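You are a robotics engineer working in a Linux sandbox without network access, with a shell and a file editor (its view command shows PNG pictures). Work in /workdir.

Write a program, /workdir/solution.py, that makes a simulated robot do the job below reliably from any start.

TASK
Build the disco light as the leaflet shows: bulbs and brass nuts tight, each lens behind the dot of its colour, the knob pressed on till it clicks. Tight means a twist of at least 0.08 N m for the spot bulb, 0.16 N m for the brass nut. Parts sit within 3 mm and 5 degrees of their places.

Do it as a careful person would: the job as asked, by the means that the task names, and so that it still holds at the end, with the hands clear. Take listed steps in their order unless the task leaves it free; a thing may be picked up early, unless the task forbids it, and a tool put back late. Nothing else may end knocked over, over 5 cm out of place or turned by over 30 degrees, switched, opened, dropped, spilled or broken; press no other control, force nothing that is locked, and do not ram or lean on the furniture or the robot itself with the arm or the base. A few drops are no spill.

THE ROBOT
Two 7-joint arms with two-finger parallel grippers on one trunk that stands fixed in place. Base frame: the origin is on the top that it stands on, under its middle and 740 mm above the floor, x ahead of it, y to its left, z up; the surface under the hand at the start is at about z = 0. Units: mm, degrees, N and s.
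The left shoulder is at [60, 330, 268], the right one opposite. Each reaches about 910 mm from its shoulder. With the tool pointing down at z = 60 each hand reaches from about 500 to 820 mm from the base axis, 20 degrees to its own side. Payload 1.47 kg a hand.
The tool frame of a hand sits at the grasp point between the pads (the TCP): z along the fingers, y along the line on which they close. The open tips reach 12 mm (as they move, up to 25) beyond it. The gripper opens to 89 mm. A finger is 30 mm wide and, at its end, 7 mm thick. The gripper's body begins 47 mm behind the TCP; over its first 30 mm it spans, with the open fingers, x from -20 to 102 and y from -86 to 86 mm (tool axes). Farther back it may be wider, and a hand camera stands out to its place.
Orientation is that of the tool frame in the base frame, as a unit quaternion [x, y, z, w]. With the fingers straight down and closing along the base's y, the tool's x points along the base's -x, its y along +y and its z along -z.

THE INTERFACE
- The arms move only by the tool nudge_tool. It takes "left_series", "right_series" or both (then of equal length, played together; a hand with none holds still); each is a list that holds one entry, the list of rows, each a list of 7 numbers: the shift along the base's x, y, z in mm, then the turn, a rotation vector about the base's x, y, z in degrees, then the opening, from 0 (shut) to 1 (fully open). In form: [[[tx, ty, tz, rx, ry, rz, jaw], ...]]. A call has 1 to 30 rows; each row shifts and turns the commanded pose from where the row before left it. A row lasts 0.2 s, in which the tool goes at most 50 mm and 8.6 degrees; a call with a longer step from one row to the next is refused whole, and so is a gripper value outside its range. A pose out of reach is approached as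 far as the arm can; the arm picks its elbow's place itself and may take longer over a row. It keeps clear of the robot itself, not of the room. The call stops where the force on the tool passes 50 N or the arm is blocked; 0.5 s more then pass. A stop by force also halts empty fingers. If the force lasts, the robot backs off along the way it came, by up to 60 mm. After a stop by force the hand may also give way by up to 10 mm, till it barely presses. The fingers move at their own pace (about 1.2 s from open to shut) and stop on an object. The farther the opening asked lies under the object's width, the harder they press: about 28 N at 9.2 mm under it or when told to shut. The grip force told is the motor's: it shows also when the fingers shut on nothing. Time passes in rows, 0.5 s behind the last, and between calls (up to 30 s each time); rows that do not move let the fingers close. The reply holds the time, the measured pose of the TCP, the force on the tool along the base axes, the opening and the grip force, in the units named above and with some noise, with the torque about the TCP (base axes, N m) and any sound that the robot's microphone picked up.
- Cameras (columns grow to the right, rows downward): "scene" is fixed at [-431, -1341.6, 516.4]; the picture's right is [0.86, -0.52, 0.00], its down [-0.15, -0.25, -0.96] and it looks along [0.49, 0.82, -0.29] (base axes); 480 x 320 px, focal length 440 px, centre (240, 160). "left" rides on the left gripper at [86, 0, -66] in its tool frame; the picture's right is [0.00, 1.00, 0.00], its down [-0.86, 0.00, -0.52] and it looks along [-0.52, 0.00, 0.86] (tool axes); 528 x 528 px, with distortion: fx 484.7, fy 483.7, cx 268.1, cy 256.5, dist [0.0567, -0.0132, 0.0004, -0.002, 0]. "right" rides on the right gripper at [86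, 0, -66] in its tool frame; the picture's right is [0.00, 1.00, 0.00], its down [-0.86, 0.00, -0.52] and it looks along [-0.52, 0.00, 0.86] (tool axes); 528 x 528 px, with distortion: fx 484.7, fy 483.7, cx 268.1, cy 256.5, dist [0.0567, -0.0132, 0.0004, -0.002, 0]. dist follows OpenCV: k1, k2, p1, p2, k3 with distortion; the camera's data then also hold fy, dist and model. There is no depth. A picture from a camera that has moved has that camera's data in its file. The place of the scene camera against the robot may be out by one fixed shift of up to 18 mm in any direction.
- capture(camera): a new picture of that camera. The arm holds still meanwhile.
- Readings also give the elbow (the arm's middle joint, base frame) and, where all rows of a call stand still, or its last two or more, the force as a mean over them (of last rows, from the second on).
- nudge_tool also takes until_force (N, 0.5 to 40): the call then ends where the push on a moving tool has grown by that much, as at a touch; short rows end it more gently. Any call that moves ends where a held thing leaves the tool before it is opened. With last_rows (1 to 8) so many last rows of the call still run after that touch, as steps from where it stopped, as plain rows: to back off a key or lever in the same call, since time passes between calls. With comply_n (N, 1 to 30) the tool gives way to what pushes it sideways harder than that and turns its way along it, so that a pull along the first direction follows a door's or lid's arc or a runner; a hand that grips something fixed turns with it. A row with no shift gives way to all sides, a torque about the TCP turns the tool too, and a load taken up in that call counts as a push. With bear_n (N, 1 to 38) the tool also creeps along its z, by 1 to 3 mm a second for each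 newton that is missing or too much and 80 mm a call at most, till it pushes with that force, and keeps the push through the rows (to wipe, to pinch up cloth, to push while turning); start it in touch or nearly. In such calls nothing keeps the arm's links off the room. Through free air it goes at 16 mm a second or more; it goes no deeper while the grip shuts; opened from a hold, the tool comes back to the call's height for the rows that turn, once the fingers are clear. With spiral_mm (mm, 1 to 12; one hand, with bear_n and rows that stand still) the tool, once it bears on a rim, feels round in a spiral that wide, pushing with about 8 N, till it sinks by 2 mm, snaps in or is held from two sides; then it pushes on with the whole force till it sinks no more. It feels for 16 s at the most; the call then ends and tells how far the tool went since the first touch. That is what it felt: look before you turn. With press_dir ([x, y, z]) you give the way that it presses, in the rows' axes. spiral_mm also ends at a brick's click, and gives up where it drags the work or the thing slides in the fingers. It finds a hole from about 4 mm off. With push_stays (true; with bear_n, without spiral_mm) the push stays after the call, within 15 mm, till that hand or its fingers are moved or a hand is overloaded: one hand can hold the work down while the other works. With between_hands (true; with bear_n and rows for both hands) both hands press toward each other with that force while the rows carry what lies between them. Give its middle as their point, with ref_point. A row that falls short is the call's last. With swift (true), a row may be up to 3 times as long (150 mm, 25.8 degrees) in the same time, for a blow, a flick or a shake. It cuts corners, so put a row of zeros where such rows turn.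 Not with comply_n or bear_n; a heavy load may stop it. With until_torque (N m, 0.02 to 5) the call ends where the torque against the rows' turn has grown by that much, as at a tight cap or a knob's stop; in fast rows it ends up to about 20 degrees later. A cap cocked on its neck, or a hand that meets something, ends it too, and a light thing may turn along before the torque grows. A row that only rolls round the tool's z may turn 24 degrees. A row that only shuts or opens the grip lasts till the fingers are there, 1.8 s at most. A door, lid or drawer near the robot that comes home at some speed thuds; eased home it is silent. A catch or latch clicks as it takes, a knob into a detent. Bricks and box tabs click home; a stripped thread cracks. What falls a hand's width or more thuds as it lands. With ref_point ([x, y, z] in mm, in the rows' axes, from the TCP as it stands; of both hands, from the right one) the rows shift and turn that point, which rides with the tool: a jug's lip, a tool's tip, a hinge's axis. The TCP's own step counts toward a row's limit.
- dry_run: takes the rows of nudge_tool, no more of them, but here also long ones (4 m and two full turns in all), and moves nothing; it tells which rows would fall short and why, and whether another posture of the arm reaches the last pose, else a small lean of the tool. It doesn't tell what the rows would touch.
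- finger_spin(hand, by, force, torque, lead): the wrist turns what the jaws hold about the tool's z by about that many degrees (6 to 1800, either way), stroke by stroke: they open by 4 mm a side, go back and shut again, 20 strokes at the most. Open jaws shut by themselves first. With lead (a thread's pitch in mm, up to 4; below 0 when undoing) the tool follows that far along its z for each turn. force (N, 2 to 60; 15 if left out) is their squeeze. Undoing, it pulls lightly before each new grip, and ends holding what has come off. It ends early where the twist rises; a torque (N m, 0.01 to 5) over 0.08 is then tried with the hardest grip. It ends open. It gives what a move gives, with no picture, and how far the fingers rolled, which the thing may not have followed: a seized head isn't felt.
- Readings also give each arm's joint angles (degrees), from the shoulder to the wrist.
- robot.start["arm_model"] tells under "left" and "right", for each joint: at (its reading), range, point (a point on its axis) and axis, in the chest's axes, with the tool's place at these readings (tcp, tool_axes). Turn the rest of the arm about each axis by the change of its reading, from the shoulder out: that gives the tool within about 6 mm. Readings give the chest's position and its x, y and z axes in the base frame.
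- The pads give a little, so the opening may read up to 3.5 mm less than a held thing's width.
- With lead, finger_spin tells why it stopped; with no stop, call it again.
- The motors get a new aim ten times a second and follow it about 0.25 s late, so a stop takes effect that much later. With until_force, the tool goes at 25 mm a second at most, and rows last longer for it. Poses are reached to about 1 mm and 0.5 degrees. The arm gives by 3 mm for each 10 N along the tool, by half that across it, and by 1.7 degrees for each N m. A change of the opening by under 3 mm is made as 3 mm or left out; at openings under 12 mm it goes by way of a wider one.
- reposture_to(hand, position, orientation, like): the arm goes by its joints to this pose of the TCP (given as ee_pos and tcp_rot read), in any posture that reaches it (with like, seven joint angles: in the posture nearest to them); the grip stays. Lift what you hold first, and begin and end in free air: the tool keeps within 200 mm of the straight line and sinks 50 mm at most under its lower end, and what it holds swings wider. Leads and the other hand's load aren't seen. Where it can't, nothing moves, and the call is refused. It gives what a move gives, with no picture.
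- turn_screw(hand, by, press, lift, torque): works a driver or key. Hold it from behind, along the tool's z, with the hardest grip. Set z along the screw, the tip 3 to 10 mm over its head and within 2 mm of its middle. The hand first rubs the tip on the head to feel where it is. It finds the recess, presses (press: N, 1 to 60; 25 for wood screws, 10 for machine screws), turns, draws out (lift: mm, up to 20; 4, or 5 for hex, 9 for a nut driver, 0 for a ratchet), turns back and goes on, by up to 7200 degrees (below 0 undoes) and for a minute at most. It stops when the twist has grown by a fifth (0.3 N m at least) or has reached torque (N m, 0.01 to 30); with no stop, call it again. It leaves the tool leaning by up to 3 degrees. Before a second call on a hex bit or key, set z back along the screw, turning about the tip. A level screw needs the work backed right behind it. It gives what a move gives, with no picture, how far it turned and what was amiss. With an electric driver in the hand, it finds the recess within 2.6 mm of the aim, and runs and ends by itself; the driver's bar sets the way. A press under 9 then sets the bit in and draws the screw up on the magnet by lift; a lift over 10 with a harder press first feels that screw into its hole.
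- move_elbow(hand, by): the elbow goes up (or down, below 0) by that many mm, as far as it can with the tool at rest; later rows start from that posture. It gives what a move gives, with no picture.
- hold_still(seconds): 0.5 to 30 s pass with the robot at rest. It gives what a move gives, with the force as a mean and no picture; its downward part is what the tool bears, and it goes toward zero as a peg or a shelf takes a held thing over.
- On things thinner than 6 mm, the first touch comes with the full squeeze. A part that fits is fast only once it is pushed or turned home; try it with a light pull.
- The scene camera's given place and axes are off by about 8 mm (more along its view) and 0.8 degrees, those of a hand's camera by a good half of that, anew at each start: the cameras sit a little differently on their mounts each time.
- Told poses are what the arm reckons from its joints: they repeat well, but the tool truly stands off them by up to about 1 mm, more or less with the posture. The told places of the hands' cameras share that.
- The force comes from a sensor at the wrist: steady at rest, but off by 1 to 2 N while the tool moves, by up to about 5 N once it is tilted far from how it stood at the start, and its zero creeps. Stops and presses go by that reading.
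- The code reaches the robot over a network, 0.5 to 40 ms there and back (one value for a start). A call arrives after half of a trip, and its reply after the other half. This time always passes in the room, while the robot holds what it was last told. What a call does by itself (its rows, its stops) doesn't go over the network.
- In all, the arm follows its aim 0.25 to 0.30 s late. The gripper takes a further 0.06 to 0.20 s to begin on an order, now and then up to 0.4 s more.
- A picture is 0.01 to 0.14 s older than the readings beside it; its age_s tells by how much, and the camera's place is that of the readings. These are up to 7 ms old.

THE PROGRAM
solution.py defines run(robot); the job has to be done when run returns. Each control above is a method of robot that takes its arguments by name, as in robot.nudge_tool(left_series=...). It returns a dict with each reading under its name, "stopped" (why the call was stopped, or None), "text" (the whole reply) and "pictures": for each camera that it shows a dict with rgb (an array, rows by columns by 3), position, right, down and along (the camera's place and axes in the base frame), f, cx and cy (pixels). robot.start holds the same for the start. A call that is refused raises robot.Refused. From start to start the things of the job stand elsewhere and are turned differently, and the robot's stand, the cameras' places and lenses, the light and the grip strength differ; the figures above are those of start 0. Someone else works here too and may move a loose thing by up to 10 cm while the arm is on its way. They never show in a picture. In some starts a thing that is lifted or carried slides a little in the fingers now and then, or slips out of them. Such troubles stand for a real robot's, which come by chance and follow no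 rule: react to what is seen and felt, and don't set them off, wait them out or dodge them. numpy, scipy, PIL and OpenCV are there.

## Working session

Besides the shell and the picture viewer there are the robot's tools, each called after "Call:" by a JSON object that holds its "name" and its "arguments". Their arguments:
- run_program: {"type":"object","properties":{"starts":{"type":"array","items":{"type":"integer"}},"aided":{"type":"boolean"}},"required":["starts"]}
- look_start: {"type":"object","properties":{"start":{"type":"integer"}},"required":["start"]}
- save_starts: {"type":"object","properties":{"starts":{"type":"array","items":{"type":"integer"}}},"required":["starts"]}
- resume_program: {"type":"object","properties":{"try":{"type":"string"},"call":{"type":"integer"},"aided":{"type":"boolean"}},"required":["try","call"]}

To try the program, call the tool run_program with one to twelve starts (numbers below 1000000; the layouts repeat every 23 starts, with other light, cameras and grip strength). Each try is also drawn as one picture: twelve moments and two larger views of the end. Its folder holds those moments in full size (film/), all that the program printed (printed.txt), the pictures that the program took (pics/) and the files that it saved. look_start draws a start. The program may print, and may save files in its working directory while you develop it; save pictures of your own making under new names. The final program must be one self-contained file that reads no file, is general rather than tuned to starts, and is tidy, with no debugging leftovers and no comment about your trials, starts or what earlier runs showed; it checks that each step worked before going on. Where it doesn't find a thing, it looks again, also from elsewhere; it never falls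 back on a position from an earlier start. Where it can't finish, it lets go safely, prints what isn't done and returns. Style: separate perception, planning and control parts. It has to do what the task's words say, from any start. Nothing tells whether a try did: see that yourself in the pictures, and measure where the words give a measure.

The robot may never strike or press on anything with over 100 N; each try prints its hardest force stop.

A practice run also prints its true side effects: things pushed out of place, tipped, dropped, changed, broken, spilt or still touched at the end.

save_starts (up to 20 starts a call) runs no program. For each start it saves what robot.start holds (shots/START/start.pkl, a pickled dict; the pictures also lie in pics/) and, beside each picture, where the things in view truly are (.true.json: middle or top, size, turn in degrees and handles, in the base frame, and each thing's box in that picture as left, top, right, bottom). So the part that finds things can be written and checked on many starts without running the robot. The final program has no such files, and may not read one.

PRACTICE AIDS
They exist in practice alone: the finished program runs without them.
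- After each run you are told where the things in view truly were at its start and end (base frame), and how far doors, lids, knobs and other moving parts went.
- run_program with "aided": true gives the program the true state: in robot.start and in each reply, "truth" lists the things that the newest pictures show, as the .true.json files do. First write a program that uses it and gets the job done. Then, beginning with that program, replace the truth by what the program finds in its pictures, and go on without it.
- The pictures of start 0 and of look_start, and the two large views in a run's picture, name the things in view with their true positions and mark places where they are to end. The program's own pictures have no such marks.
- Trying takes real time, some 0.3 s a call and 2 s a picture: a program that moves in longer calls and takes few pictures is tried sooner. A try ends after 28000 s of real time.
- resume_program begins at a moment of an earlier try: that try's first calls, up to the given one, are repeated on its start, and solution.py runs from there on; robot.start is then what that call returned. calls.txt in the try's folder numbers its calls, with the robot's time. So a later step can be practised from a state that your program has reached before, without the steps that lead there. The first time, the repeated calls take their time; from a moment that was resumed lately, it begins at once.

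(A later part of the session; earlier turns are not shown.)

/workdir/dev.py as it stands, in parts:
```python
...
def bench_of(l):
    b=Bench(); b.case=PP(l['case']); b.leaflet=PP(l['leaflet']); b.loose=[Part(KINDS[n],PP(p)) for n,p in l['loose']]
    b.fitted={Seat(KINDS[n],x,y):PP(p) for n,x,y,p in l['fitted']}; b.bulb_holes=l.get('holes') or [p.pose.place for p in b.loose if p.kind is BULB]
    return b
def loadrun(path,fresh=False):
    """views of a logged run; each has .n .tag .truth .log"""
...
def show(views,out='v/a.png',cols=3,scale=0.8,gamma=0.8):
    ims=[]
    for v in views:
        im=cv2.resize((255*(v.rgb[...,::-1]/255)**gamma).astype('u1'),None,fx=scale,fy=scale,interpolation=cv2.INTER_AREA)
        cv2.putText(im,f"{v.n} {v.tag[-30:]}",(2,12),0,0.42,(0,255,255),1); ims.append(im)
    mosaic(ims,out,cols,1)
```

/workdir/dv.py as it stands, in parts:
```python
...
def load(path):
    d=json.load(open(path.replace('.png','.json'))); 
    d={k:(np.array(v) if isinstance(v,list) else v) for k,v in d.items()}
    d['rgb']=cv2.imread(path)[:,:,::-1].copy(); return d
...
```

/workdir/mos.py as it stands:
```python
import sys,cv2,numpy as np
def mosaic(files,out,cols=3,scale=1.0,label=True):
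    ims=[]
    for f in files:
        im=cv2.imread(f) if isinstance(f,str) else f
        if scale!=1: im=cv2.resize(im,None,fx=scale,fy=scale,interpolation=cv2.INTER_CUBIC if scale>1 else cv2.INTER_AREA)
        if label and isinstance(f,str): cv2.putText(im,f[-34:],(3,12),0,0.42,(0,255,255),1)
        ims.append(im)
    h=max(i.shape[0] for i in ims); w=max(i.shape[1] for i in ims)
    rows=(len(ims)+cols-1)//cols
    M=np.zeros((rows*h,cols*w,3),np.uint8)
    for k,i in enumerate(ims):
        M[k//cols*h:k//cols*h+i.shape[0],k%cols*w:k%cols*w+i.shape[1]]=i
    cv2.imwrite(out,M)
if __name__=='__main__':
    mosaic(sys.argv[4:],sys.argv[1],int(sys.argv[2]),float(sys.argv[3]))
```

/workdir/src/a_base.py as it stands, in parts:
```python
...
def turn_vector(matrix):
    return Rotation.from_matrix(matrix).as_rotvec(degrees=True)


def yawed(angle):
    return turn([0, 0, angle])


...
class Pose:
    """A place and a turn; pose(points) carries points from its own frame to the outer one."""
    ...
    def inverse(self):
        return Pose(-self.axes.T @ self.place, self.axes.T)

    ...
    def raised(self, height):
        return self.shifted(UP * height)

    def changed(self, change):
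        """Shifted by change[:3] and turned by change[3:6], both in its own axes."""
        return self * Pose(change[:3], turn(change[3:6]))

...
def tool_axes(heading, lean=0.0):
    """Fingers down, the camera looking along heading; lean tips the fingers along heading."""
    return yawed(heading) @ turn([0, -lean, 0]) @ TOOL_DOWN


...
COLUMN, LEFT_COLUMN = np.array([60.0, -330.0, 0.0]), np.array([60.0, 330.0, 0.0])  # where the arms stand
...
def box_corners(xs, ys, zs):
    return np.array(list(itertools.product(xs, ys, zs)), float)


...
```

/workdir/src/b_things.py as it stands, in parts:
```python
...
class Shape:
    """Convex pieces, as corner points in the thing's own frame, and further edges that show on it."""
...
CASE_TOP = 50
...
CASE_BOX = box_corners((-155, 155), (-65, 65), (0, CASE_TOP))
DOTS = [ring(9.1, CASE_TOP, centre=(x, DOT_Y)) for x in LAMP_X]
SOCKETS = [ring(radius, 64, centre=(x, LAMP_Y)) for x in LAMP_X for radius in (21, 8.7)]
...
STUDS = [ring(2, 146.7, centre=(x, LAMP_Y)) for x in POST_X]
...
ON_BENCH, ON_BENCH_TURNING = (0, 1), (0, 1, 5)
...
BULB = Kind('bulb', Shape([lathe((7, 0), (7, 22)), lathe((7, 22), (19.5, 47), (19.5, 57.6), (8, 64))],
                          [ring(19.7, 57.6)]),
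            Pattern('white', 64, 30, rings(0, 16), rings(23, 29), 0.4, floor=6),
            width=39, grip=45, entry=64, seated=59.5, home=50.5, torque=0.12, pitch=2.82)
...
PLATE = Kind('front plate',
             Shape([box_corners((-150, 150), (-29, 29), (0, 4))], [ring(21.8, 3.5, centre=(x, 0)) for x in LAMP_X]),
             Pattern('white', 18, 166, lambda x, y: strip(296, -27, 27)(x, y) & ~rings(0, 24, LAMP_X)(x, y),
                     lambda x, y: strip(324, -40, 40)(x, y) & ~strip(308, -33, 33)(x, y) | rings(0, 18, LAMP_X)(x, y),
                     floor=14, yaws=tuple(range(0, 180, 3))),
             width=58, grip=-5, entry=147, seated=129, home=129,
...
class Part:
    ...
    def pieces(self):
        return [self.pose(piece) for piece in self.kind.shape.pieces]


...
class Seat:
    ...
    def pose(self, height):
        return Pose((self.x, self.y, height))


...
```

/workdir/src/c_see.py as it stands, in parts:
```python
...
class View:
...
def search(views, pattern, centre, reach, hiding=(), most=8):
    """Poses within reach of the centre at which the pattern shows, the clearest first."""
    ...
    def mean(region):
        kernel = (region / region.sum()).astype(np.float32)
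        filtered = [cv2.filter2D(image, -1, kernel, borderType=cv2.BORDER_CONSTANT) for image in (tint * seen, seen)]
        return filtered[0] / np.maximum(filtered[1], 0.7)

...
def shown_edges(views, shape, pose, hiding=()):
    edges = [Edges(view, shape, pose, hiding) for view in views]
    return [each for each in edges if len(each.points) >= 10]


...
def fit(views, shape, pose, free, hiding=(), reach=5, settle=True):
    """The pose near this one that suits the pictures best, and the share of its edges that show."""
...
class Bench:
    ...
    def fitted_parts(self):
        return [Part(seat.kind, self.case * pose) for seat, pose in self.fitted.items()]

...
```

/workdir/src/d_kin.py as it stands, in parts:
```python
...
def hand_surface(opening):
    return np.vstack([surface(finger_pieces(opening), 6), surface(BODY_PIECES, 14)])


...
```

Call:
{"name": "run_program", "arguments": {"starts": [22], "aided": true}}

```text
start 22: the program ran to its end; ended at 36 s after 558 calls; force stops 0; side effects: none; picture: runs/024_start22/film.png
truly, at the start (base frame, mm): disco light case middle [203.0, -202.0, 73.0], turned -87.0 degrees; lamp barrel middle [320.0, -425.0, 38.0], turned -7.0 degrees; red lens middle [191.0, -586.0, 14.0], turned -22.0 degrees; lamp barrel middle [307.0, -510.0, 38.0], turned 4.0 degrees; green lens middle [341.0, -332.0, 14.0], turned 11.0 degrees; lamp barrel middle [392.0, -588.0, 38.0], turned 26.0 degrees; blue lens middle [209.0, -468.0, 14.0], turned 6.0 degrees; front plate middle [316.0, 169.0, 16.0], turned -104.0 degrees; spot bulb middle [165.0, 142.0, 38.0], turned 6.0 degrees; spot bulb middle [172.0, 82.0, 38.0], turned 6.0 degrees; spot bulb middle [179.0, 22.0, 38.0], turned 6.0 degrees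; brass nut middle [149.0, -492.0, 8.0], turned 13.0 degrees; brass nut middle [59.0, -498.0, 8.0], turned 27.0 degrees; speed knob middle [135.0, -398.0, 10.0], turned -10.0 degrees; leaflet middle [539.0, -267.0, 133.0], turned -82.0 degrees; plate rest middle [316.0, 169.0, 7.0], turned -104.0 degrees
truly, at the end (base frame, mm): disco light case middle [203.0, -202.0, 73.0], turned -87.0 degrees; lamp barrel middle [320.0, -425.0, 38.0], turned -7.0 degrees; red lens middle [191.0, -586.0, 14.0], turned -22.0 degrees; lamp barrel middle [307.0, -510.0, 38.0], turned 4.0 degrees; green lens middle [341.0, -332.0, 14.0], turned 11.0 degrees; lamp barrel middle [392.0, -588.0, 38.0], turned 26.0 degrees; blue lens middle [209.0, -468.0, 14.0], turned 6.0 degrees; front plate middle [316.0, 169.0, 16.0], turned -104.0 degrees; spot bulb middle [165.0, 142.0, 38.0], turned 6.0 degrees; spot bulb middle [172.0, 82.0, 38.0], turned 6.0 degrees; spot bulb middle [179.0, 22.0, 38.0], turned 6.0 degrees; brass nut middle [149.0, -492.0, 8.0], turned 13.0 degrees; brass nut middle [59.0, -498.0, 8.0], turned 27.0 degrees; speed knob middle [135.0, -398.0, 10.0], turned -10.0 degrees; leaflet middle [539.0, -267.0, 133.0], turned -82.0 degrees
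```

```bash
cd /workdir; python3 - <<'E'
import pickle,re,collections
out=pickle.load(open('runs/024_start22/out.pkl','rb'))
T=collections.defaultdict(lambda: collections.defaultdict(list))
for o,b,l,off,z,t in out:
    m=re.search(r'row (\d): (.*?); short by ([\d.]+) mm and ([\d.]+)',t)
    s='  ok ' if not m else (f"{70+float(m[3]):4.0f}{'b' if 'body' in m[2] else 'j'}" if m[1]=='3' else ' r'+m[1]+' '+('b' if 'body' in m[2] else 'j'))
    T[(o,l,b)][off].append(s)
for k,v in sorted(T.items()): print(f'{str(k):15}','|'.join(''.join(x) for x in v.values()))
E
```

```text
(21, 25, -45)     99j 101j 106b 106b|  98j  97j  97j 100j 104b 105b 105b 105b 105b  97b| 100j 104b 109b 109b
(21, 25, 0)      103j 108b 113b 113b|  97j  99j 101j 104b 108b 108b 108b 108b 109b  98b| 104b 108b 113b 113b
(21, 35, -45)     97b 105b 109b 109b|  92b  96b 100b 102b 107b 107b 107b 107b 107b 100b| 101b 107b 111b 111b
(21, 35, 0)      104b 111b 115b 115b|  96b 100b 104b 106b 110b 110b 110b 110b 110b 100b| 104b 111b 115b 115b
(21, 50, -45)    101b 111b 111b 106b|  94b 100b 106b 109b 109b 109b 109b 109b 104b 101b| 104b 112b 112b 107b
(21, 50, 0)      107b 117b 117b 113b|  97b 104b 110b 112b 112b 112b 112b 112b 108b 103b| 107b 117b 117b 113b
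(35, 25, -90)     99j  98j  95b  95b|  96j  97j  95j  94j  92b  91b  91b  91b  91b  90b|  99j  98j  99b  99b
(35, 25, -70)     99j  98j  98b  98b|  96j  97j  95j  94j  98b  98b  98b  98b  98b  93b|  99j 100j 104b 104b
(35, 25, -45)     99j 100j 105b 105b|  98j  97j  96j  99j 104b 104b 104b 104b 104b  95b| 101j 106b 110b 110b
(35, 25, -20)    101j 106b 111b 111b|  97j  98j 100j 103b 106b 106b 106b 106b 106b  95b| 105b 109b 114b 114b
(35, 25, 0)      104b 109b 114b 114b|  97j  97j 100j 101j 106b 106b 106b 106b 106b  95b| 104b 109b 114b 114b
(35, 25, 15)     105b 110b 114b 114b|  97j  98j 100j 103b 106b 106b 106b 106b 106b  95b| 103j 108b 113b 113b
(35, 25, 45)     101j 106b 110b 110b|  97j  97j  96j  99j 104b 104b 104b 104b 104b  91b|  99j 100j 105b 105b
(35, 25, 75)      99j  98j 103b 103b|  97j  97j  95j  94j  96b  96b  96b  96b  96b  86b|  99j  98j  96b  96b
(35, 35, -90)     88b  94b  98b  98b|  80b  84b  88b  90b  94b  94b  94b  94b  94b  91b|  90b  98b 100b 100b
(35, 35, -70)     89b  96b 100b 100b|  86b  90b  93b  96b 100b 100b 100b 100b 100b  95b|  96b 103b 106b 106b
(35, 35, -45)     96b 104b 107b 107b|  91b  95b  99b 102b 106b 106b 106b 106b 106b  97b| 102b 109b 112b 113b
(35, 35, -20)    103b 110b 114b 114b|  95b  99b 103b 106b 109b 109b 109b 109b 109b  98b| 106b 113b 116b 116b
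(35, 35, 0)      105b 113b 116b 116b|  95b  99b 101b 105b 109b 109b 109b 109b 109b  98b| 105b 113b 116b 116b
(35, 35, 15)     106b 113b 116b 116b|  95b  99b 103b 106b 109b 109b 109b 109b 109b  98b| 104b 111b 115b 115b
(35, 35, 45)     102b 110b 113b 113b|  92b  95b  99b 102b 106b 106b 106b 106b 106b  94b|  96b 104b 107b 107b
(35, 35, 75)      95b 101b 105b 105b|  85b  88b  91b  95b  99b  99b  99b  99b  99b  89b|  88b  95b  99b  99b
(35, 50, -90)     91b  99b  99b  96b|  81b  87b  94b  96b  96b  96b  96b  96b  94b  94b|  94b 102b 102b 100b
(35, 50, -70)     93b 103b 103b 100b|  88b  94b  99b 102b 102b 102b 102b 103b  98b  98b| 100b 109b 109b 104b
(35, 50, -45)    101b 110b 110b 105b|  94b  99b 105b 107b 107b 107b 107b 107b 102b 100b| 106b 115b 115b 109b
(35, 50, -20)    106b 116b 116b 111b|  96b 102b 109b 111b 111b 111b 111b 111b 106b 100b| 110b 119b 119b 113b
(35, 50, 0)      109b 119b 119b 113b|  96b 102b 107b 110b 111b 111b 111b 111b 105b 100b| 109b 119b 119b 113b
(35, 50, 15)     110b 119b 119b 114b|  96b 103b 109b 111b 111b 111b 111b 111b 106b 100b| 108b 118b 118b 111b
(35, 50, 45)     106b 115b 115b 109b|  94b 100b 105b 107b 107b 107b 107b 107b 102b  96b| 101b 110b 110b 105b
(35, 50, 75)      99b 106b 106b 101b|  86b  91b  98b 101b 101b 101b 101b 101b  95b  91b|  91b 101b 101b  98b
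```

```bash
cd /workdir
python3 - <<'E'
exec(open('dev.py').read())
V,cam=loadrun('021_start3')
vs=[v for v in V if v.n in (180,183,185,187)]
V2,cam=loadrun('021_start11')
for v in V2:
    if v.n in(222,224,226,230): print(v.n,[ (t['centre'],t['yaw']) for t in v.truth if t['name']=='lamp barrel'])
vs+=[v for v in V2 if v.tag=='put_on'][-2:]
show(vs)
E
```

```text
222 [([526.0, -282.0, 38.0], 44.0), ([321.0, -175.0, 88.0], 51.0), ([379.0, -223.0, 88.0], 54.0)]
224 [([608.0, -328.0, 38.0], 49.0), ([321.0, -175.0, 88.0], 51.0), ([379.0, -223.0, 88.0], 54.0)]
230 [([608.0, -328.0, 38.0], 49.0), ([321.0, -175.0, 88.0], 51.0), ([379.0, -223.0, 88.0], 54.0)]
```

View /workdir/v/a.png

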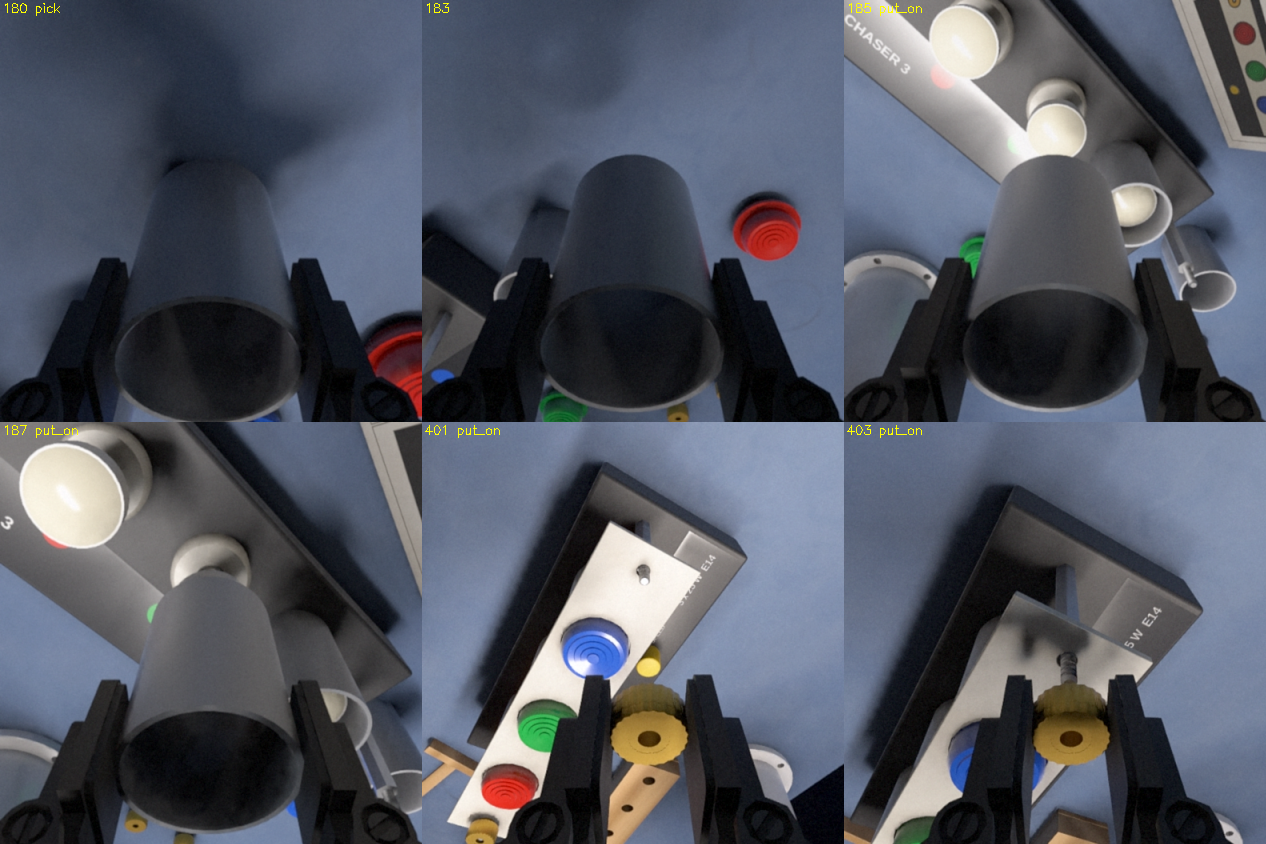

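```bash
cd /workdir; cat > t3.py <<'E'
exec(open('dev.py').read())
import collections
R=collections.defaultdict(list)
for r in sys.argv[1:]:
    V,cam=loadrun(r)
    for i,v in enumerate(V):
        if v.held and v.tag=='pick':
            k=v.held.kind
            # joint fit over the two views before the grip
            p0=v.tool*v.held.pose
            j,sj=fit(V[i-2:i],k.standing,p0,k.free+(2,),reach=6); dj=v.tool.axes.T@(j.place-p0.place)
            q,s=fit([v],k.standing,p0,(0,1),reach=6); dq=v.tool.axes.T@(q.place-p0.place)
            line=f'{k.name[:6]:6} lean{v.tool.tilt:3.0f} joint{dj} {sj:.2f} grip{dq} {s:.2f} |'
            ref=v.tool.inverse()*q
            for w in V[i+1:i+4]:
                if not w.held: break
                p=w.tool*ref
                a,sa=fit([w],k.shape,p,(2,),reach=20); b,sb=fit([w],k.shape,p,(0,2,4),reach=20); d=p.inverse()*b
                line+=f' z{a.place[2]-p.place[2]:5.1f} {sa:.2f} [{d.place[0]:4.1f} {d.place[2]:4.1f} {turn_vector(d.axes)[1]:4.1f} {sb:.2f}]'
            R[k.name[-4:]].append(line)
for k in R: print('\n'.join(R[k][:int(os.environ.get('N',9))]))
E
OMP_NUM_THREADS=1 python3 t3.py 021_start0 021_start3 021_start2 021_start5 021_start11 020_start1 020_start7
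```

```text
knob   lean145 joint[-0.13  0.37 -0.01] 0.93 grip[ 0.29  0.57 -0.2 ] 0.82 | z  0.1 0.98 [-1.0  0.3  1.2 0.86] z  0.2 0.93 [-1.0  0.2  1.2 0.86] z  0.1 0.98 [-0.8  0.2  0.9 0.83]
knob   lean170 joint[ 0.34 -0.29 -0.35] 0.91 grip[ 0.69 -0.29 -0.12] 0.76 | z  0.0 0.84 [-2.3  1.4  3.5 1.00] z  0.1 0.92 [-0.8  0.8 -0.5 0.93] z  0.2 0.85 [-2.0  1.3  3.3 0.94]
knob   lean170 joint[ 0.28  0.37 -0.37] 0.86 grip[-0.05  0.07  0.01] 0.78 | z -0.1 0.81 [-0.9  0.6 -0.6 0.88] z  0.0 0.93 [-1.0  0.7 -0.5 0.96] z  0.1 0.82 [-2.4  1.4  3.5 0.97]
knob   lean160 joint[-0.05 -0.01  0.  ] 0.90 grip[ 0.16 -0.38 -0.06] 0.66 | z  0.1 0.67 [-2.4  1.2  2.7 0.93] z  0.2 0.93 [-1.5  0.8  1.3 0.98] z  0.2 0.97 [-1.2  0.8  1.2 0.98]
knob   lean180 joint[ 0.88 -0.55 -1.08] 0.92 grip[ 0.72 -0.12  0.  ] 0.88 | z  0.2 0.83 [-1.3  1.0  2.4 0.91] z  0.2 0.79 [-1.3  1.0  2.7 0.86] z  0.1 0.79 [-1.0  1.0 -0.4 0.79]
knob   lean170 joint[-0.3  -0.1   0.35] 0.88 grip[ 0.56  0.21 -0.1 ] 0.79 | z -0.0 0.88 [-0.3  0.2 -0.2 0.93] z  0.0 0.89 [-1.2  0.7  1.6 0.89] z  0.1 0.88 [-1.2  0.8  1.6 0.91]
knob   lean180 joint[ 0.29  0.56 -0.3 ] 0.91 grip[ 0.41 -0.31 -0.  ] 0.82 | z  0.1 0.84 [-0.8  0.7  0.9 0.89] z  0.1 0.85 [-0.9  0.8  0.7 0.87] z  0.1 0.79 [-1.2  0.8  3.1 0.90]
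bulb   lean180 joint[ 0.02  0.43 -0.16] 0.88 grip[-0.13  0.38 -0.  ] 0.74 | z -0.0 0.83 [-1.5  0.8  0.7 0.85] z -0.1 0.80 [-2.1  0.9  1.1 0.81] z -0.0 0.80 [-1.7  0.8  0.8 0.85]
bulb   lean180 joint[-0.03 -0.08  0.2 ] 0.90 grip[-0.3   0.32 -0.  ] 0.74 | z  0.1 0.79 [-0.2  0.3 -0.0 0.80] z -0.0 0.79 [-0.3  0.2  0.1 0.82] z  0.0 0.74 [-1.3  0.9  0.4 0.81]
bulb   lean180 joint[-0.38 -0.12  0.39] 0.90 grip[-0.23  0.26 -0.  ] 0.73 | z  0.0 0.74 [-1.4  0.7  0.7 0.77] z -0.0 0.82 [-1.8  0.9  0.9 0.92] z  0.0 0.79 [-0.3  0.1  0.2 0.80]
bulb   lean180 joint[ 0.57 -0.04 -0.69] 0.91 grip[-0.26 -0.2   0.  ] 0.84 | z -0.0 0.80 [ 0.0 -0.1  0.1 0.79] z -0.0 0.78 [-1.7  0.9  0.7 0.82] z -0.1 0.73 [-1.7  0.8  0.8 0.80]
bulb   lean180 joint[ 0.54  0.16 -0.61] 0.91 grip[-0.17 -0.16 -0.  ] 0.79 | z -0.1 0.77 [-1.4  0.7  0.7 0.80] z -0.1 0.71 [-2.8  1.3  1.3 0.76] z -0.0 0.77 [-1.5  0.9  0.6 0.83]
bulb   lean180 joint[ 0.02 -0.03  0.06] 0.89 grip[ 0.1  -0.17 -0.  ] 0.86 | z -0.1 0.81 [-1.0  0.3  0.7 0.78] z -0.1 0.80 [-1.8  0.6  1.1 0.85] z -0.0 0.75 [-1.3  0.5  0.8 0.83]
bulb   lean180 joint[ 0.29 -0.02 -0.03] 0.92 grip[-0.34 -0.09  0.  ] 0.79 | z  0.0 0.78 [-2.3  1.2  1.0 0.82] z  0.0 0.80 [-0.8  0.5  0.3 0.85] z  0.0 0.82 [-0.6  0.4  0.2 0.83]
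bulb   lean180 joint[-0.09 -0.17  0.09] 0.88 grip[-0.38 -0.46  0.  ] 0.86 | z  0.1 0.79 [-2.3  1.4  0.9 0.77] z  0.1 0.78 [-0.9  0.4  0.5 0.80] z  0.2 0.83 [-1.6  1.2  0.5 0.77]
bulb   lean180 joint[ 0.09  0.16 -0.07] 0.90 grip[-0.4  -0.04  0.  ] 0.85 | z  0.1 0.81 [-0.7  0.3  0.4 0.84] z -0.0 0.81 [-0.9  0.3  0.5 0.85] z -0.0 0.84 [-1.5  0.6  0.8 0.90]
barrel lean180 joint[ 0.09  0.23 -0.01] 0.94 grip[-0.19  0.33 -0.  ] 0.92 | z  0.0 0.95 [-0.3  0.4 -0.3 0.96] z  0.2 0.86 [-0.3  0.3  0.1 0.86] z  0.1 0.85 [-0.3  0.2  0.2 0.85]
barrel lean180 joint[-0.07  0.04  0.01] 0.93 grip[-0.26  0.33  0.  ] 0.89 | z -0.0 0.90 [-0.0 -0.1  0.1 0.88] z  0.0 0.93 [ 0.0  0.1 -0.3 0.94] z -0.1 0.91 [ 0.1 -0.0 -0.3 0.88]
barrel lean180 joint[ 0.79  0.03 -0.46] 0.92 grip[0.31 0.37 0.  ] 0.86 | z  0.0 0.87 [-0.2  0.2 -0.1 0.91] z -0.0 0.87 [-0.1  0.1 -0.1 0.91] z -0.0 0.87 [-0.3  0.1  0.0 0.88]
barrel lean180 joint[-0.32 -0.24  0.16] 0.88 grip[ 0.09 -0.3   0.  ] 0.94 | z  0.0 0.92 [-0.1  0.4 -0.4 0.91] z  0.2 0.79 [-0.2  0.2  0.1 0.79] z  0.2 0.75 [-0.3  0.3  0.1 0.75]
barrel lean180 joint[-0.22  0.08  0.07] 0.90 grip[-0.36 -0.27  0.  ] 0.87 | z -4.3 0.95 [-0.6 -4.1  0.3 0.92] z -4.4 0.94 [-0.5 -4.0 -0.1 0.90] z -4.4 0.90 [-0.7 -4.0 -0.0 0.89]
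barrel lean180 joint[ 0.84  0.37 -0.66] 0.93 grip[ 0.52 -0.04 -0.  ] 0.65 | z -0.0 0.71 [-0.3  0.3  0.0 0.70] z  0.0 0.67 [-0.4  0.6 -0.1 0.68] z  0.0 0.69 [-0.4  0.5 -0.0 0.68]
barrel lean180 joint[ 0.57 -1.04 -0.35] 0.92 grip[ 0.69 -0.04  0.  ] 0.68 | z -0.0 0.74 [ 0.3 -0.0 -0.2 0.73] z -0.0 0.70 [ 0.3  0.1 -0.2 0.71] z -0.0 0.71 [ 0.1  0.5 -0.3 0.71]
barrel lean180 joint[ 0.6   0.36 -0.46] 0.93 grip[0.3  0.01 0.  ] 0.74 | z  0.5 0.74 [-0.2  0.8 -0.0 0.72] z  0.6 0.69 [-0.0  0.5  0.1 0.69] z -0.0 0.77 [-0.1  0.6 -0.3 0.74]
barrel lean180 joint[-0.04  0.46  0.15] 0.93 grip[ 0.28 -0.21  0.  ] 0.78 | z  0.0 0.78 [-0.1  0.1 -0.0 0.78] z  0.1 0.75 [-0.1  0.1 -0.0 0.76] z  0.0 0.72 [-0.2  0.2  0.0 0.72]
blue l lean180 joint[ 0.2   0.08 -0.07] 0.88 grip[-0.26  0.3   0.  ] 0.96 | z -0.0 0.98 [-0.9  0.6  0.9 0.99] z  0.1 0.95 [-1.0  0.7  0.8 0.95] z  0.0 0.89 [-1.2  0.9  1.0 0.97]
green  lean180 joint[ 0.12 -0.23 -0.02] 0.86 grip[ 0.08  0.29 -0.  ] 0.98 | z  0.0 0.99 [-0.6  0.4  0.9 0.99] z -0.0 0.95 [-0.4  0.2  0.9 0.96] z -0.0 0.94 [-0.9  0.6  1.2 0.95]
red le lean180 joint[-0.55 -0.13  0.71] 0.85 grip[-0.45  0.23 -0.  ] 0.95 | z -0.1 0.95 [-0.9  0.5  1.0 0.94] z -0.1 0.97 [-0.7  0.4  0.9 0.98] z -0.1 0.95 [-0.9  0.5  1.1 0.95]
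blue l lean180 joint[ 0.2   0.27 -0.13] 0.88 grip[-0.53 -0.09  0.  ] 0.90 | z -0.0 0.85 [-1.2  0.7  0.9 0.94] z  0.0 0.88 [-1.1  0.7  0.8 0.97] z  0.0 0.84 [-1.4  0.9  1.0 0.95]
green  lean180 joint[ 0.22 -0.   -0.18] 0.88 grip[-0.86 -0.14  0.  ] 0.86 | z -0.1 0.85 [-1.4  0.8  0.9 0.98] z -0.1 0.86 [-1.4  0.8  0.9 0.96] z -0.1 0.82 [-1.6  0.9  1.0 0.97]
red le lean180 joint[ 0.26 -0.35 -0.22] 0.88 grip[-0.26 -0.07 -0.  ] 0.92 | z -0.1 0.86 [-1.2  0.7  0.9 0.95] z -0.0 0.89 [-1.2  0.7  0.8 0.98] z -0.1 0.89 [-1.4  0.8  1.0 0.99]
blue l lean180 joint[-0.39  0.1   0.52] 0.94 grip[-0.15 -0.14  0.  ] 0.95 | z  0.0 0.97 [-0.9  0.6  0.9 0.98] z  0.0 0.95 [-0.9  0.6  0.8 0.95] z  0.0 0.81 [-1.2  0.8  1.0 0.90]
green  lean145 joint[ 1.28 -0.37 -1.78] 0.88 grip[-3.2   1.11  2.24] 0.46 | z -2.2 0.60 [-2.4 -1.6  1.6 0.58] z -2.4 0.57 [ 1.5 -2.8 -0.4 0.56] z -0.2 0.48 [-3.6  0.3  0.8 0.64]
red le lean180 joint[0.09 0.51 0.02] 0.86 grip[-0.1  -0.17  0.  ] 0.97 | z -0.1 0.89 [-1.0  0.6  0.9 0.93] z -0.0 0.85 [-1.0  0.7  0.8 0.91] z -0.0 0.83 [-1.4  0.9  1.2 0.94]
front  lean180 joint[ 0.08 -0.22 -0.12] 0.98 grip[0.34 0.22 0.  ] 0.96 | z  0.1 0.95 [-0.3  0.4  0.1 0.91] z  0.1 0.96 [-0.4  0.5  0.1 0.91] z  0.1 0.95 [-0.4  0.5  0.1 0.91]
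front  lean180 joint[ 0.24  0.37 -0.29] 0.97 grip[-0.23 -0.12 -0.  ] 0.75 | z  0.4 0.85 [-0.4  0.7 -0.3 0.89] z  0.5 0.91 [-0.3  0.8 -0.4 0.95] z  0.6 0.91 [-0.4  0.8 -0.4 0.94]
front  lean180 joint[ 0.27  0.34 -0.07] 0.92 grip[-0.05 -0.2   0.  ] 0.81 | z  0.2 0.93 [ 0.0  0.2 -0.4 0.90] z  0.0 0.84 [-0.1  0.4 -0.4 0.93] z  0.0 0.91 [-0.7  0.9  0.1 0.88]
front  lean180 joint[ 0.19 -0.13 -0.31] 0.99 grip[0.14 0.06 0.  ] 0.87 | z  0.1 0.83 [-0.4  0.6  0.2 0.82] z  0.3 0.97 [-0.5  0.8  0.1 0.89] z  0.2 0.94 [ 0.1  0.2 -0.5 0.89]
front  lean180 joint[ 0.38 -0.37 -0.22] 0.98 grip[0.3  0.17 0.  ] 0.90 | z  0.0 0.89 [-0.1  0.1 -0.1 0.90] z -0.1 0.92 [-0.1  0.2 -0.4 0.93] z -0.1 0.92 [-0.3  0.3 -0.3 0.92]
front  lean180 joint[0.08 0.23 0.01] 0.98 grip[-0.01 -0.35  0.  ] 0.98 | z -0.1 0.87 [ 0.1  0.1 -0.3 0.86] z  0.1 0.98 [ 0.2  0.2 -0.3 0.97] z  0.1 0.94 [ 0.2  0.2 -0.3 0.97]
nut    lean170 joint[ 0.19 -0.09 -0.19] 0.92 grip[-0.32  0.36  0.06] 0.85 | z -0.1 0.82 [-0.1 -0.0  0.5 0.81] z -0.1 0.83 [-0.1 -0.1  0.7 0.84] z -0.1 0.87 [ 0.1 -0.2  0.8 0.84]
nut    lean160 joint[-0.14  0.54  0.28] 0.91 grip[ 0.03  0.28 -0.01] 0.81 | z -0.0 0.85 [-1.8  0.8  1.0 0.88] z  0.1 0.78 [ 1.2 -0.5 -0.2 0.79] z -0.0 0.80 [ 0.0 -0.1  0.5 0.82]
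nut    lean180 joint[-0.27  0.12  0.38] 0.89 grip[-0.59 -0.04 -0.  ] 0.88 | z  0.0 0.80 [ 0.9 -0.7 -0.3 0.85] z -0.0 0.81 [-0.1  0.0  0.6 0.83] z -0.0 0.89 [-0.2  0.1  0.6 0.88]
nut    lean145 joint[ 0.36  0.35 -0.53] 0.87 grip[ 1.68  0.35 -1.18] 0.83 | z  0.1 0.75 [ 4.1 -0.6 -0.4 0.76] z  0.1 0.76 [-0.5  0.2  0.4 0.76] z  0.1 0.82 [-0.3  0.2  0.3 0.81]
nut    lean180 joint[-0.07 -0.31  0.17] 0.87 grip[ 0.11 -0.14 -0.  ] 0.84 | z -0.0 0.83 [ 1.2 -1.0 -0.1 0.83]
nut    lean180 joint[ 0.76 -0.11 -0.76] 0.87 grip[ 0.22  0.01 -0.  ] 0.77 | z -0.1 0.76 [ 1.7 -1.5 -0.4 0.79] z -0.0 0.84 [-0.0 -0.1  0.5 0.85] z -0.1 0.84 [-0.2 -0.1  0.9 0.85]
nut    lean180 joint[-0.5   0.29  0.65] 0.81 grip[-0.61 -0.07  0.  ] 0.88 | z -0.0 0.83 [ 2.4 -1.9 -0.9 0.90] z -0.0 0.85 [-0.7  0.5  0.9 0.81] z -0.1 0.85 [-0.2  0.0  0.7 0.86]
nut    lean180 joint[-0.87  0.45  1.01] 0.89 grip[ 0.11  0.18 -0.  ] 0.91 | z  0.1 0.72 [ 4.6 -3.4 -2.1 0.73] z -0.1 0.82 [ 1.5 -1.3  0.3 0.79] z -0.1 0.80 [ 0.5 -0.5  0.5 0.80]
nut    lean145 joint[-0.56  0.59  0.83] 0.85 grip[ 1.29  0.46 -0.9 ] 0.84 | z  0.1 0.74 [ 7.3 -1.1 -0.3 0.91] z  0.1 0.80 [ 6.2 -0.8 -0.4 0.91] z  0.1 0.76 [ 6.5 -0.9 -0.4 0.91]
```

```bash
cd /workdir; cat > t4.py <<'E'
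exec(open('dev.py').read())
import collections
R=collections.defaultdict(list); rng=np.random.default_rng(0)
TOP=box_corners((-155,155),(-65,65),(CASE_TOP,))
for r in sys.argv[1:]:
    V,cam=loadrun(r)
    for i,v in enumerate(V):
        b=bench_of(v.log)
        if v.tag=='put_on' or (v.tag=='' and not v.held and len(b.fitted)>len(V[i-1].log['fitted'])):
            near=V[i-1].tag=='put_on'
            hid=([(v.tool*v.held.pose)(p) for p in v.held.kind.shape.pieces] if v.held else [])+[p for q in b.fitted_parts() for p in q.pieces()]
            out=[]
            for sh in (Shape([],DOTS+SOCKETS+STUDS),Shape([CASE_BOX],DOTS+SOCKETS+STUDS)):
                p,s=fit([v],sh,b.case,ON_BENCH_TURNING,hid); n=sum(len(e.points) for e in shown_edges([v],sh,p,hid))
                a=rng.uniform(0,360); w=b.case.changed((*(yawed(a)@(rng.uniform(10,60),0,0)),0,0,rng.uniform(-8,8)))
                _,sw=fit([v],sh,w,ON_BENCH_TURNING,hid)
                out+=[n,s,sw,np.linalg.norm(p.place-b.case.place)]
            k=v.held.kind if v.held else list(b.fitted)[-1].kind
            if not v.held:
                seat=list(b.fitted)[-1]; part=Part(k,b.case*b.fitted.pop(seat)); hid=[]
                if k is BULB: sh=k.standing
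                else: sh=k.shape
                p,s=fit([v],sh,part.pose,(2,),hid,reach=8); out+=[s,p.place[2]-k.home]
                p,s=fit([v],sh,part.pose.raised(6),(2,),hid,reach=12); out+=[s,p.place[2]-k.home]
            R[(k.name[-4:],'after' if not v.held else 'near' if near else 'hover')].append(out)
for k,a in sorted(R.items()):
    a=np.array(a); print(f'{str(k):20}',len(a),' '.join(f'{lo:.2f}..{hi:.2f}' if j%4 or j>7 else f'| n{lo:.0f}..{hi:.0f}' for j,(lo,hi) in enumerate(zip(a.min(0),a.max(0)))))
E
OMP_NUM_THREADS=1 python3 t4.py 021_start0 021_start3 021_start2 021_start5 021_start11 020_start1 020_start7
```

```text
('bulb', 'after')    21 | n114..319 0.77..0.97 0.09..0.32 0.02..0.96 | n200..426 0.61..0.87 0.09..0.22 0.07..1.16 0.41..0.98 -0.87..1.38 0.41..0.98 -0.87..1.38
('bulb', 'hover')    21 | n202..424 0.76..0.99 0.09..0.30 0.03..1.17 | n264..523 0.71..0.87 0.07..0.20 0.15..1.18
('bulb', 'near')     21 | n206..418 0.72..0.98 0.08..0.26 0.05..1.18 | n239..445 0.67..0.87 0.06..0.20 0.03..1.23
('knob', 'after')    7 | n182..429 0.60..0.99 0.00..0.29 0.17..0.81 | n210..483 0.55..0.87 0.10..0.26 0.21..0.57 0.69..0.95 -0.50..0.79 0.69..0.95 -0.50..0.79
('knob', 'hover')    7 | n268..422 0.83..0.97 0.14..0.23 0.19..0.45 | n296..460 0.75..0.89 0.13..0.18 0.20..0.46
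('knob', 'near')     7 | n285..471 0.73..0.84 0.06..0.18 0.08..0.97 | n291..485 0.71..0.82 0.11..0.26 0.08..0.95
('late', 'after')    6 | n25..56 0.58..1.00 0.00..0.55 0.36..1.67 | n97..121 0.26..0.91 0.12..0.42 0.38..2.91 0.31..0.68 -0.25..2.26 0.39..0.68 -0.25..5.87
('late', 'hover')    6 | n0..0 0.00..0.00 0.00..0.00 0.00..0.00 | n0..0 0.00..0.00 0.00..0.20 0.00..0.00
('late', 'near')     6 | n0..0 0.00..0.00 0.00..0.38 0.00..0.00 | n10..28 1.00..1.00 0.00..0.69 0.66..2.98
('lens', 'after')    18 | n0..47 0.00..1.00 0.07..0.46 0.00..1.86 | n14..168 0.47..0.89 0.09..0.34 0.35..3.28 0.52..0.94 -4.84..0.70 0.52..0.95 -4.84..0.70
('lens', 'hover')    18 | n0..37 0.00..1.00 0.05..0.39 0.00..1.11 | n15..139 0.53..0.86 0.07..0.22 0.08..2.18
('lens', 'near')     18 | n0..28 0.00..1.00 0.00..0.28 0.00..1.81 | n20..100 0.70..0.89 0.07..0.37 0.00..2.39
('nut', 'after')     9 | n0..62 0.00..1.00 0.00..0.20 0.00..1.89 | n31..152 0.52..0.98 0.00..0.46 0.29..3.14 0.25..0.92 -1.74..1.76 0.25..0.92 -1.74..2.39
('nut', 'hover')     10 | n0..0 0.00..0.00 0.00..0.67 0.00..0.00 | n0..122 0.00..0.96 0.08..0.30 0.00..2.72
('nut', 'near')      10 | n0..22 0.00..1.00 0.00..0.23 0.00..1.44 | n0..125 0.00..0.97 0.00..0.35 0.00..2.90
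('rrel', 'after')    19 | n16..149 0.75..1.00 0.16..0.34 0.11..1.13 | n89..278 0.63..0.94 0.13..0.29 0.09..1.39 0.63..0.95 -1.92..1.30 0.63..0.95 -1.92..1.30
('rrel', 'hover')    20 | n64..161 0.68..0.86 0.10..0.42 0.07..0.80 | n114..263 0.66..0.85 0.16..0.30 0.14..1.16
('rrel', 'near')     20 | n53..155 0.64..0.95 0.00..0.29 0.12..0.81 | n99..237 0.68..0.86 0.09..0.25 0.14..1.03
```

```bash
cd /workdir; python3 - <<'E'
exec(open('dev.py').read())
vs=[]
for r in ('021_start0','021_start11'):
    V,cam=loadrun(r)
    i=[i for i,v in enumerate(V) if v.held and v.held.kind is PLATE and v.tag=='put_on'][0]
    vs+=[V[i],V[i+1],V[i+3]]
show(vs)
E
```

```text
(no output)
```

View /workdir/v/a.png

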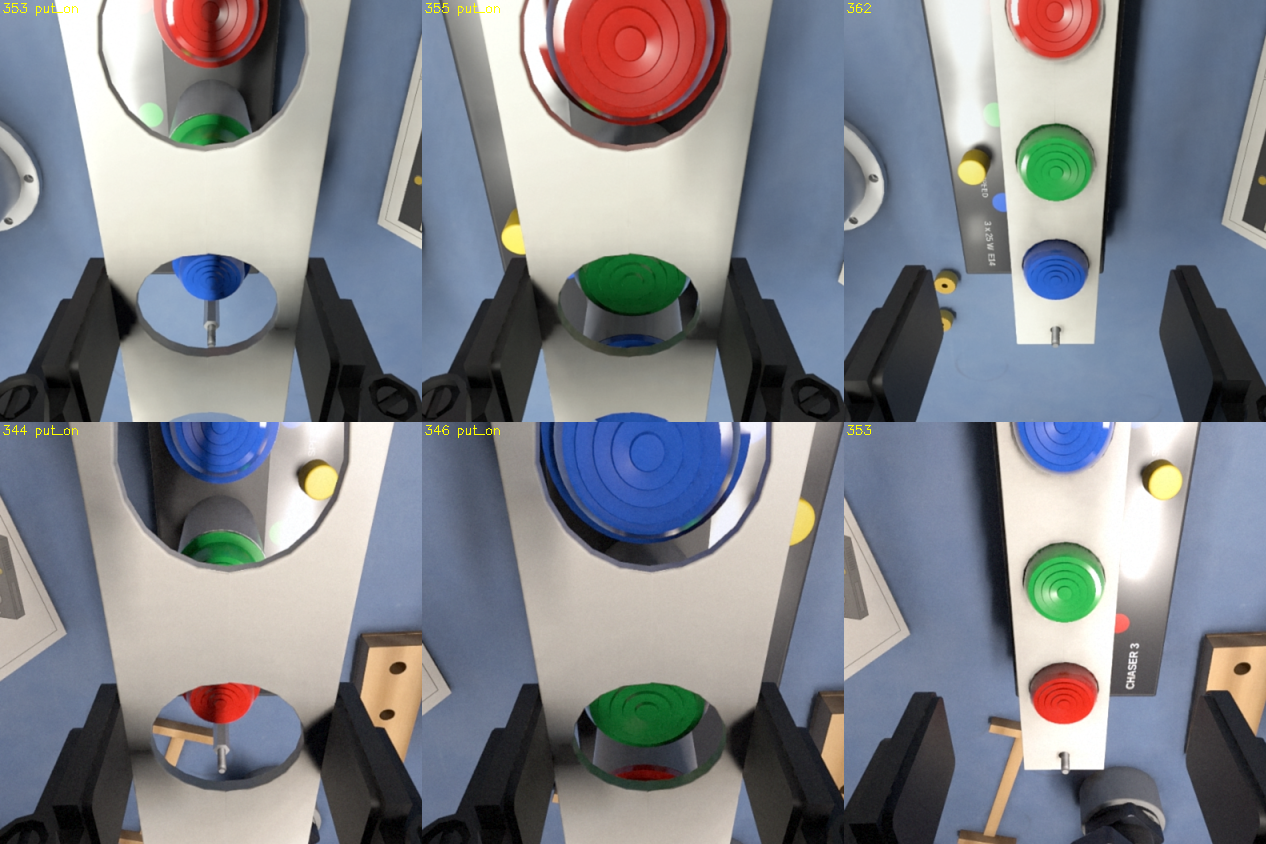

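```bash
cd /workdir; cat > t5.py <<'E'
exec(open('dev.py').read())
import re
P=[]
for f,r0,row in (('runs/023_start22/out.pkl',40,'2'),('runs/024_start22/out.pkl',70,'3')):
    for o,b,l,off,z,t in pickle.load(open(f,'rb')):
        m=re.search(r'row (\d): (.*?); short by ([\d.]+) mm and ([\d.]+)',t)
        if m and m[1]==row and 'body' in m[2] and r0+float(m[3])<150 and not(l<=20 and z<=60):
            pose=Pose(COLUMN+yawed(b)@(r0+float(m[3]),0,z),tool_axes(b+180+off,l))
            P.append(((o,b,l,off,z),pose(hand_surface(o))-COLUMN))
def cap(p,x,z0,z1,R): return (np.sqrt((p[:,0]-x)**2+p[:,1]**2+(p[:,2]-np.clip(p[:,2],z0,z1))**2)-R).min()
def res(a): return np.array([min(cap(p,*a[:4]),cap(p,*a[4:])) for _,p in P])
s=least_squares(res,[14,48,86,68,0,60,300,60],loss='soft_l1'); print(s.x); r=res(s.x); print(len(r),np.percentile(r,[0,2,10,50,90,98,100]))
for i in np.argsort(-r)[:25]: print(P[i][0],round(r[i],1),end='; ')
print(); print([ (P[i][0],round(r[i],1)) for i in np.argsort(r)[:6]])
sel=[i for i,(k,_) in enumerate(P) if k[4]<=60 and abs(k[3])<=30]; print(np.percentile(r[sel],[0,2,10,50,90,98,100]))
E
OMP_NUM_THREADS=1 python3 t5.py
```

```text
[ 17.04  55.3   73.57  67.61   6.76  52.98 300.    66.32]
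646 [-12.84  -5.93  -2.3   -0.05   2.06   6.89  13.15]
(35, -42, 10, -90, 170) 13.2; (35, -42, 35, -90, 30) 11.2; (35, -42, 10, 90, 100) 11.2; (35, -42, 0, 90, 100) 10.2; (35, -42, 0, -90, 100) 10.2; (35, -42, 27, 90, 100) 9.2; (35, -42, 20, 90, 100) 9.2; (35, -42, 10, -90, 100) 9.2; (35, -42, 35, 90, 100) 8.7; (35, -42, 27, 90, 30) 8.3; (35, -42, 35, 90, 30) 7.2; (35, -42, 45, 90, 60) 7.2; (35, -42, 27, -90, 100) 7.1; (35, -42, 45, 90, 100) 6.9; (35, -42, 45, 90, 30) 6.8; (35, -42, 35, -90, 100) 6.4; (35, -42, 35, 90, 60) 6.2; (35, -42, 27, -90, 60) 6.0; (35, -42, 27, -90, 30) 5.7; (35, -42, 35, -90, 60) 5.5; (35, -42, 45, -90, 100) 4.6; (35, -42, 27, 90, 60) 4.5; (35, -42, 27, -60, 30) 4.2; (35, -42, 45, -90, 60) 3.8; (35, 15, 50, 20, 40) 3.2; 
[((35, -42, 0, -30, 170), np.float64(-12.8)), ((35, -42, 10, -30, 170), np.float64(-12.5)), ((35, -42, 10, 60, 170), np.float64(-11.6)), ((35, -42, 20, 60, 170), np.float64(-11.5)), ((35, -42, 0, 60, 170), np.float64(-10.1)), ((35, -42, 0, -60, 170), np.float64(-10.0))]
[-5.75 -4.67 -2.22  0.03  2.02  2.7   3.16]
```

```bash
cd /workdir; cat >> t5.py <<'E'
Q=[P[i] for i in sel]
def res1(a): return np.array([cap(p,a[0],a[1],200,a[2]) for _,p in Q])
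s=least_squares(res1,[14,48,68],loss='soft_l1'); r=res1(s.x); print(s.x,np.percentile(r,[0,2,10,50,90,98,100]))
import collections
for j,n in enumerate(('open','bear','lean','off','z')):
    d=collections.defaultdict(list)
    for (k,_),x in zip(Q,r): d[k[j]].append(x)
    print(n,{k:round(float(np.mean(v)),1) for k,v in sorted(d.items())})
E
OMP_NUM_THREADS=1 python3 t5.py | tail -6
```

```text
[16.7  56.3  68.12] [-5.55 -4.47 -2.11 -0.11  1.94  2.89  4.41]
open {21: -0.0, 35: -0.0, 66: 0.1}
bear {-90: 0.5, -70: -0.1, -45: 0.0, -42: -0.5, -20: 0.1, 0: -0.2, 15: 0.2, 45: -0.1, 75: -0.2}
lean {25: 0.6, 27: 0.4, 35: 0.2, 45: -1.4, 50: -0.5}
off {-30: -0.5, -20: 0.2, -15: -0.9, 0: -0.1, 15: -0.6, 20: -0.1, 30: -0.3}
z {25: -2.6, 30: -1.1, 35: 0.8, 40: 1.6, 50: 1.2, 60: -0.4}
```

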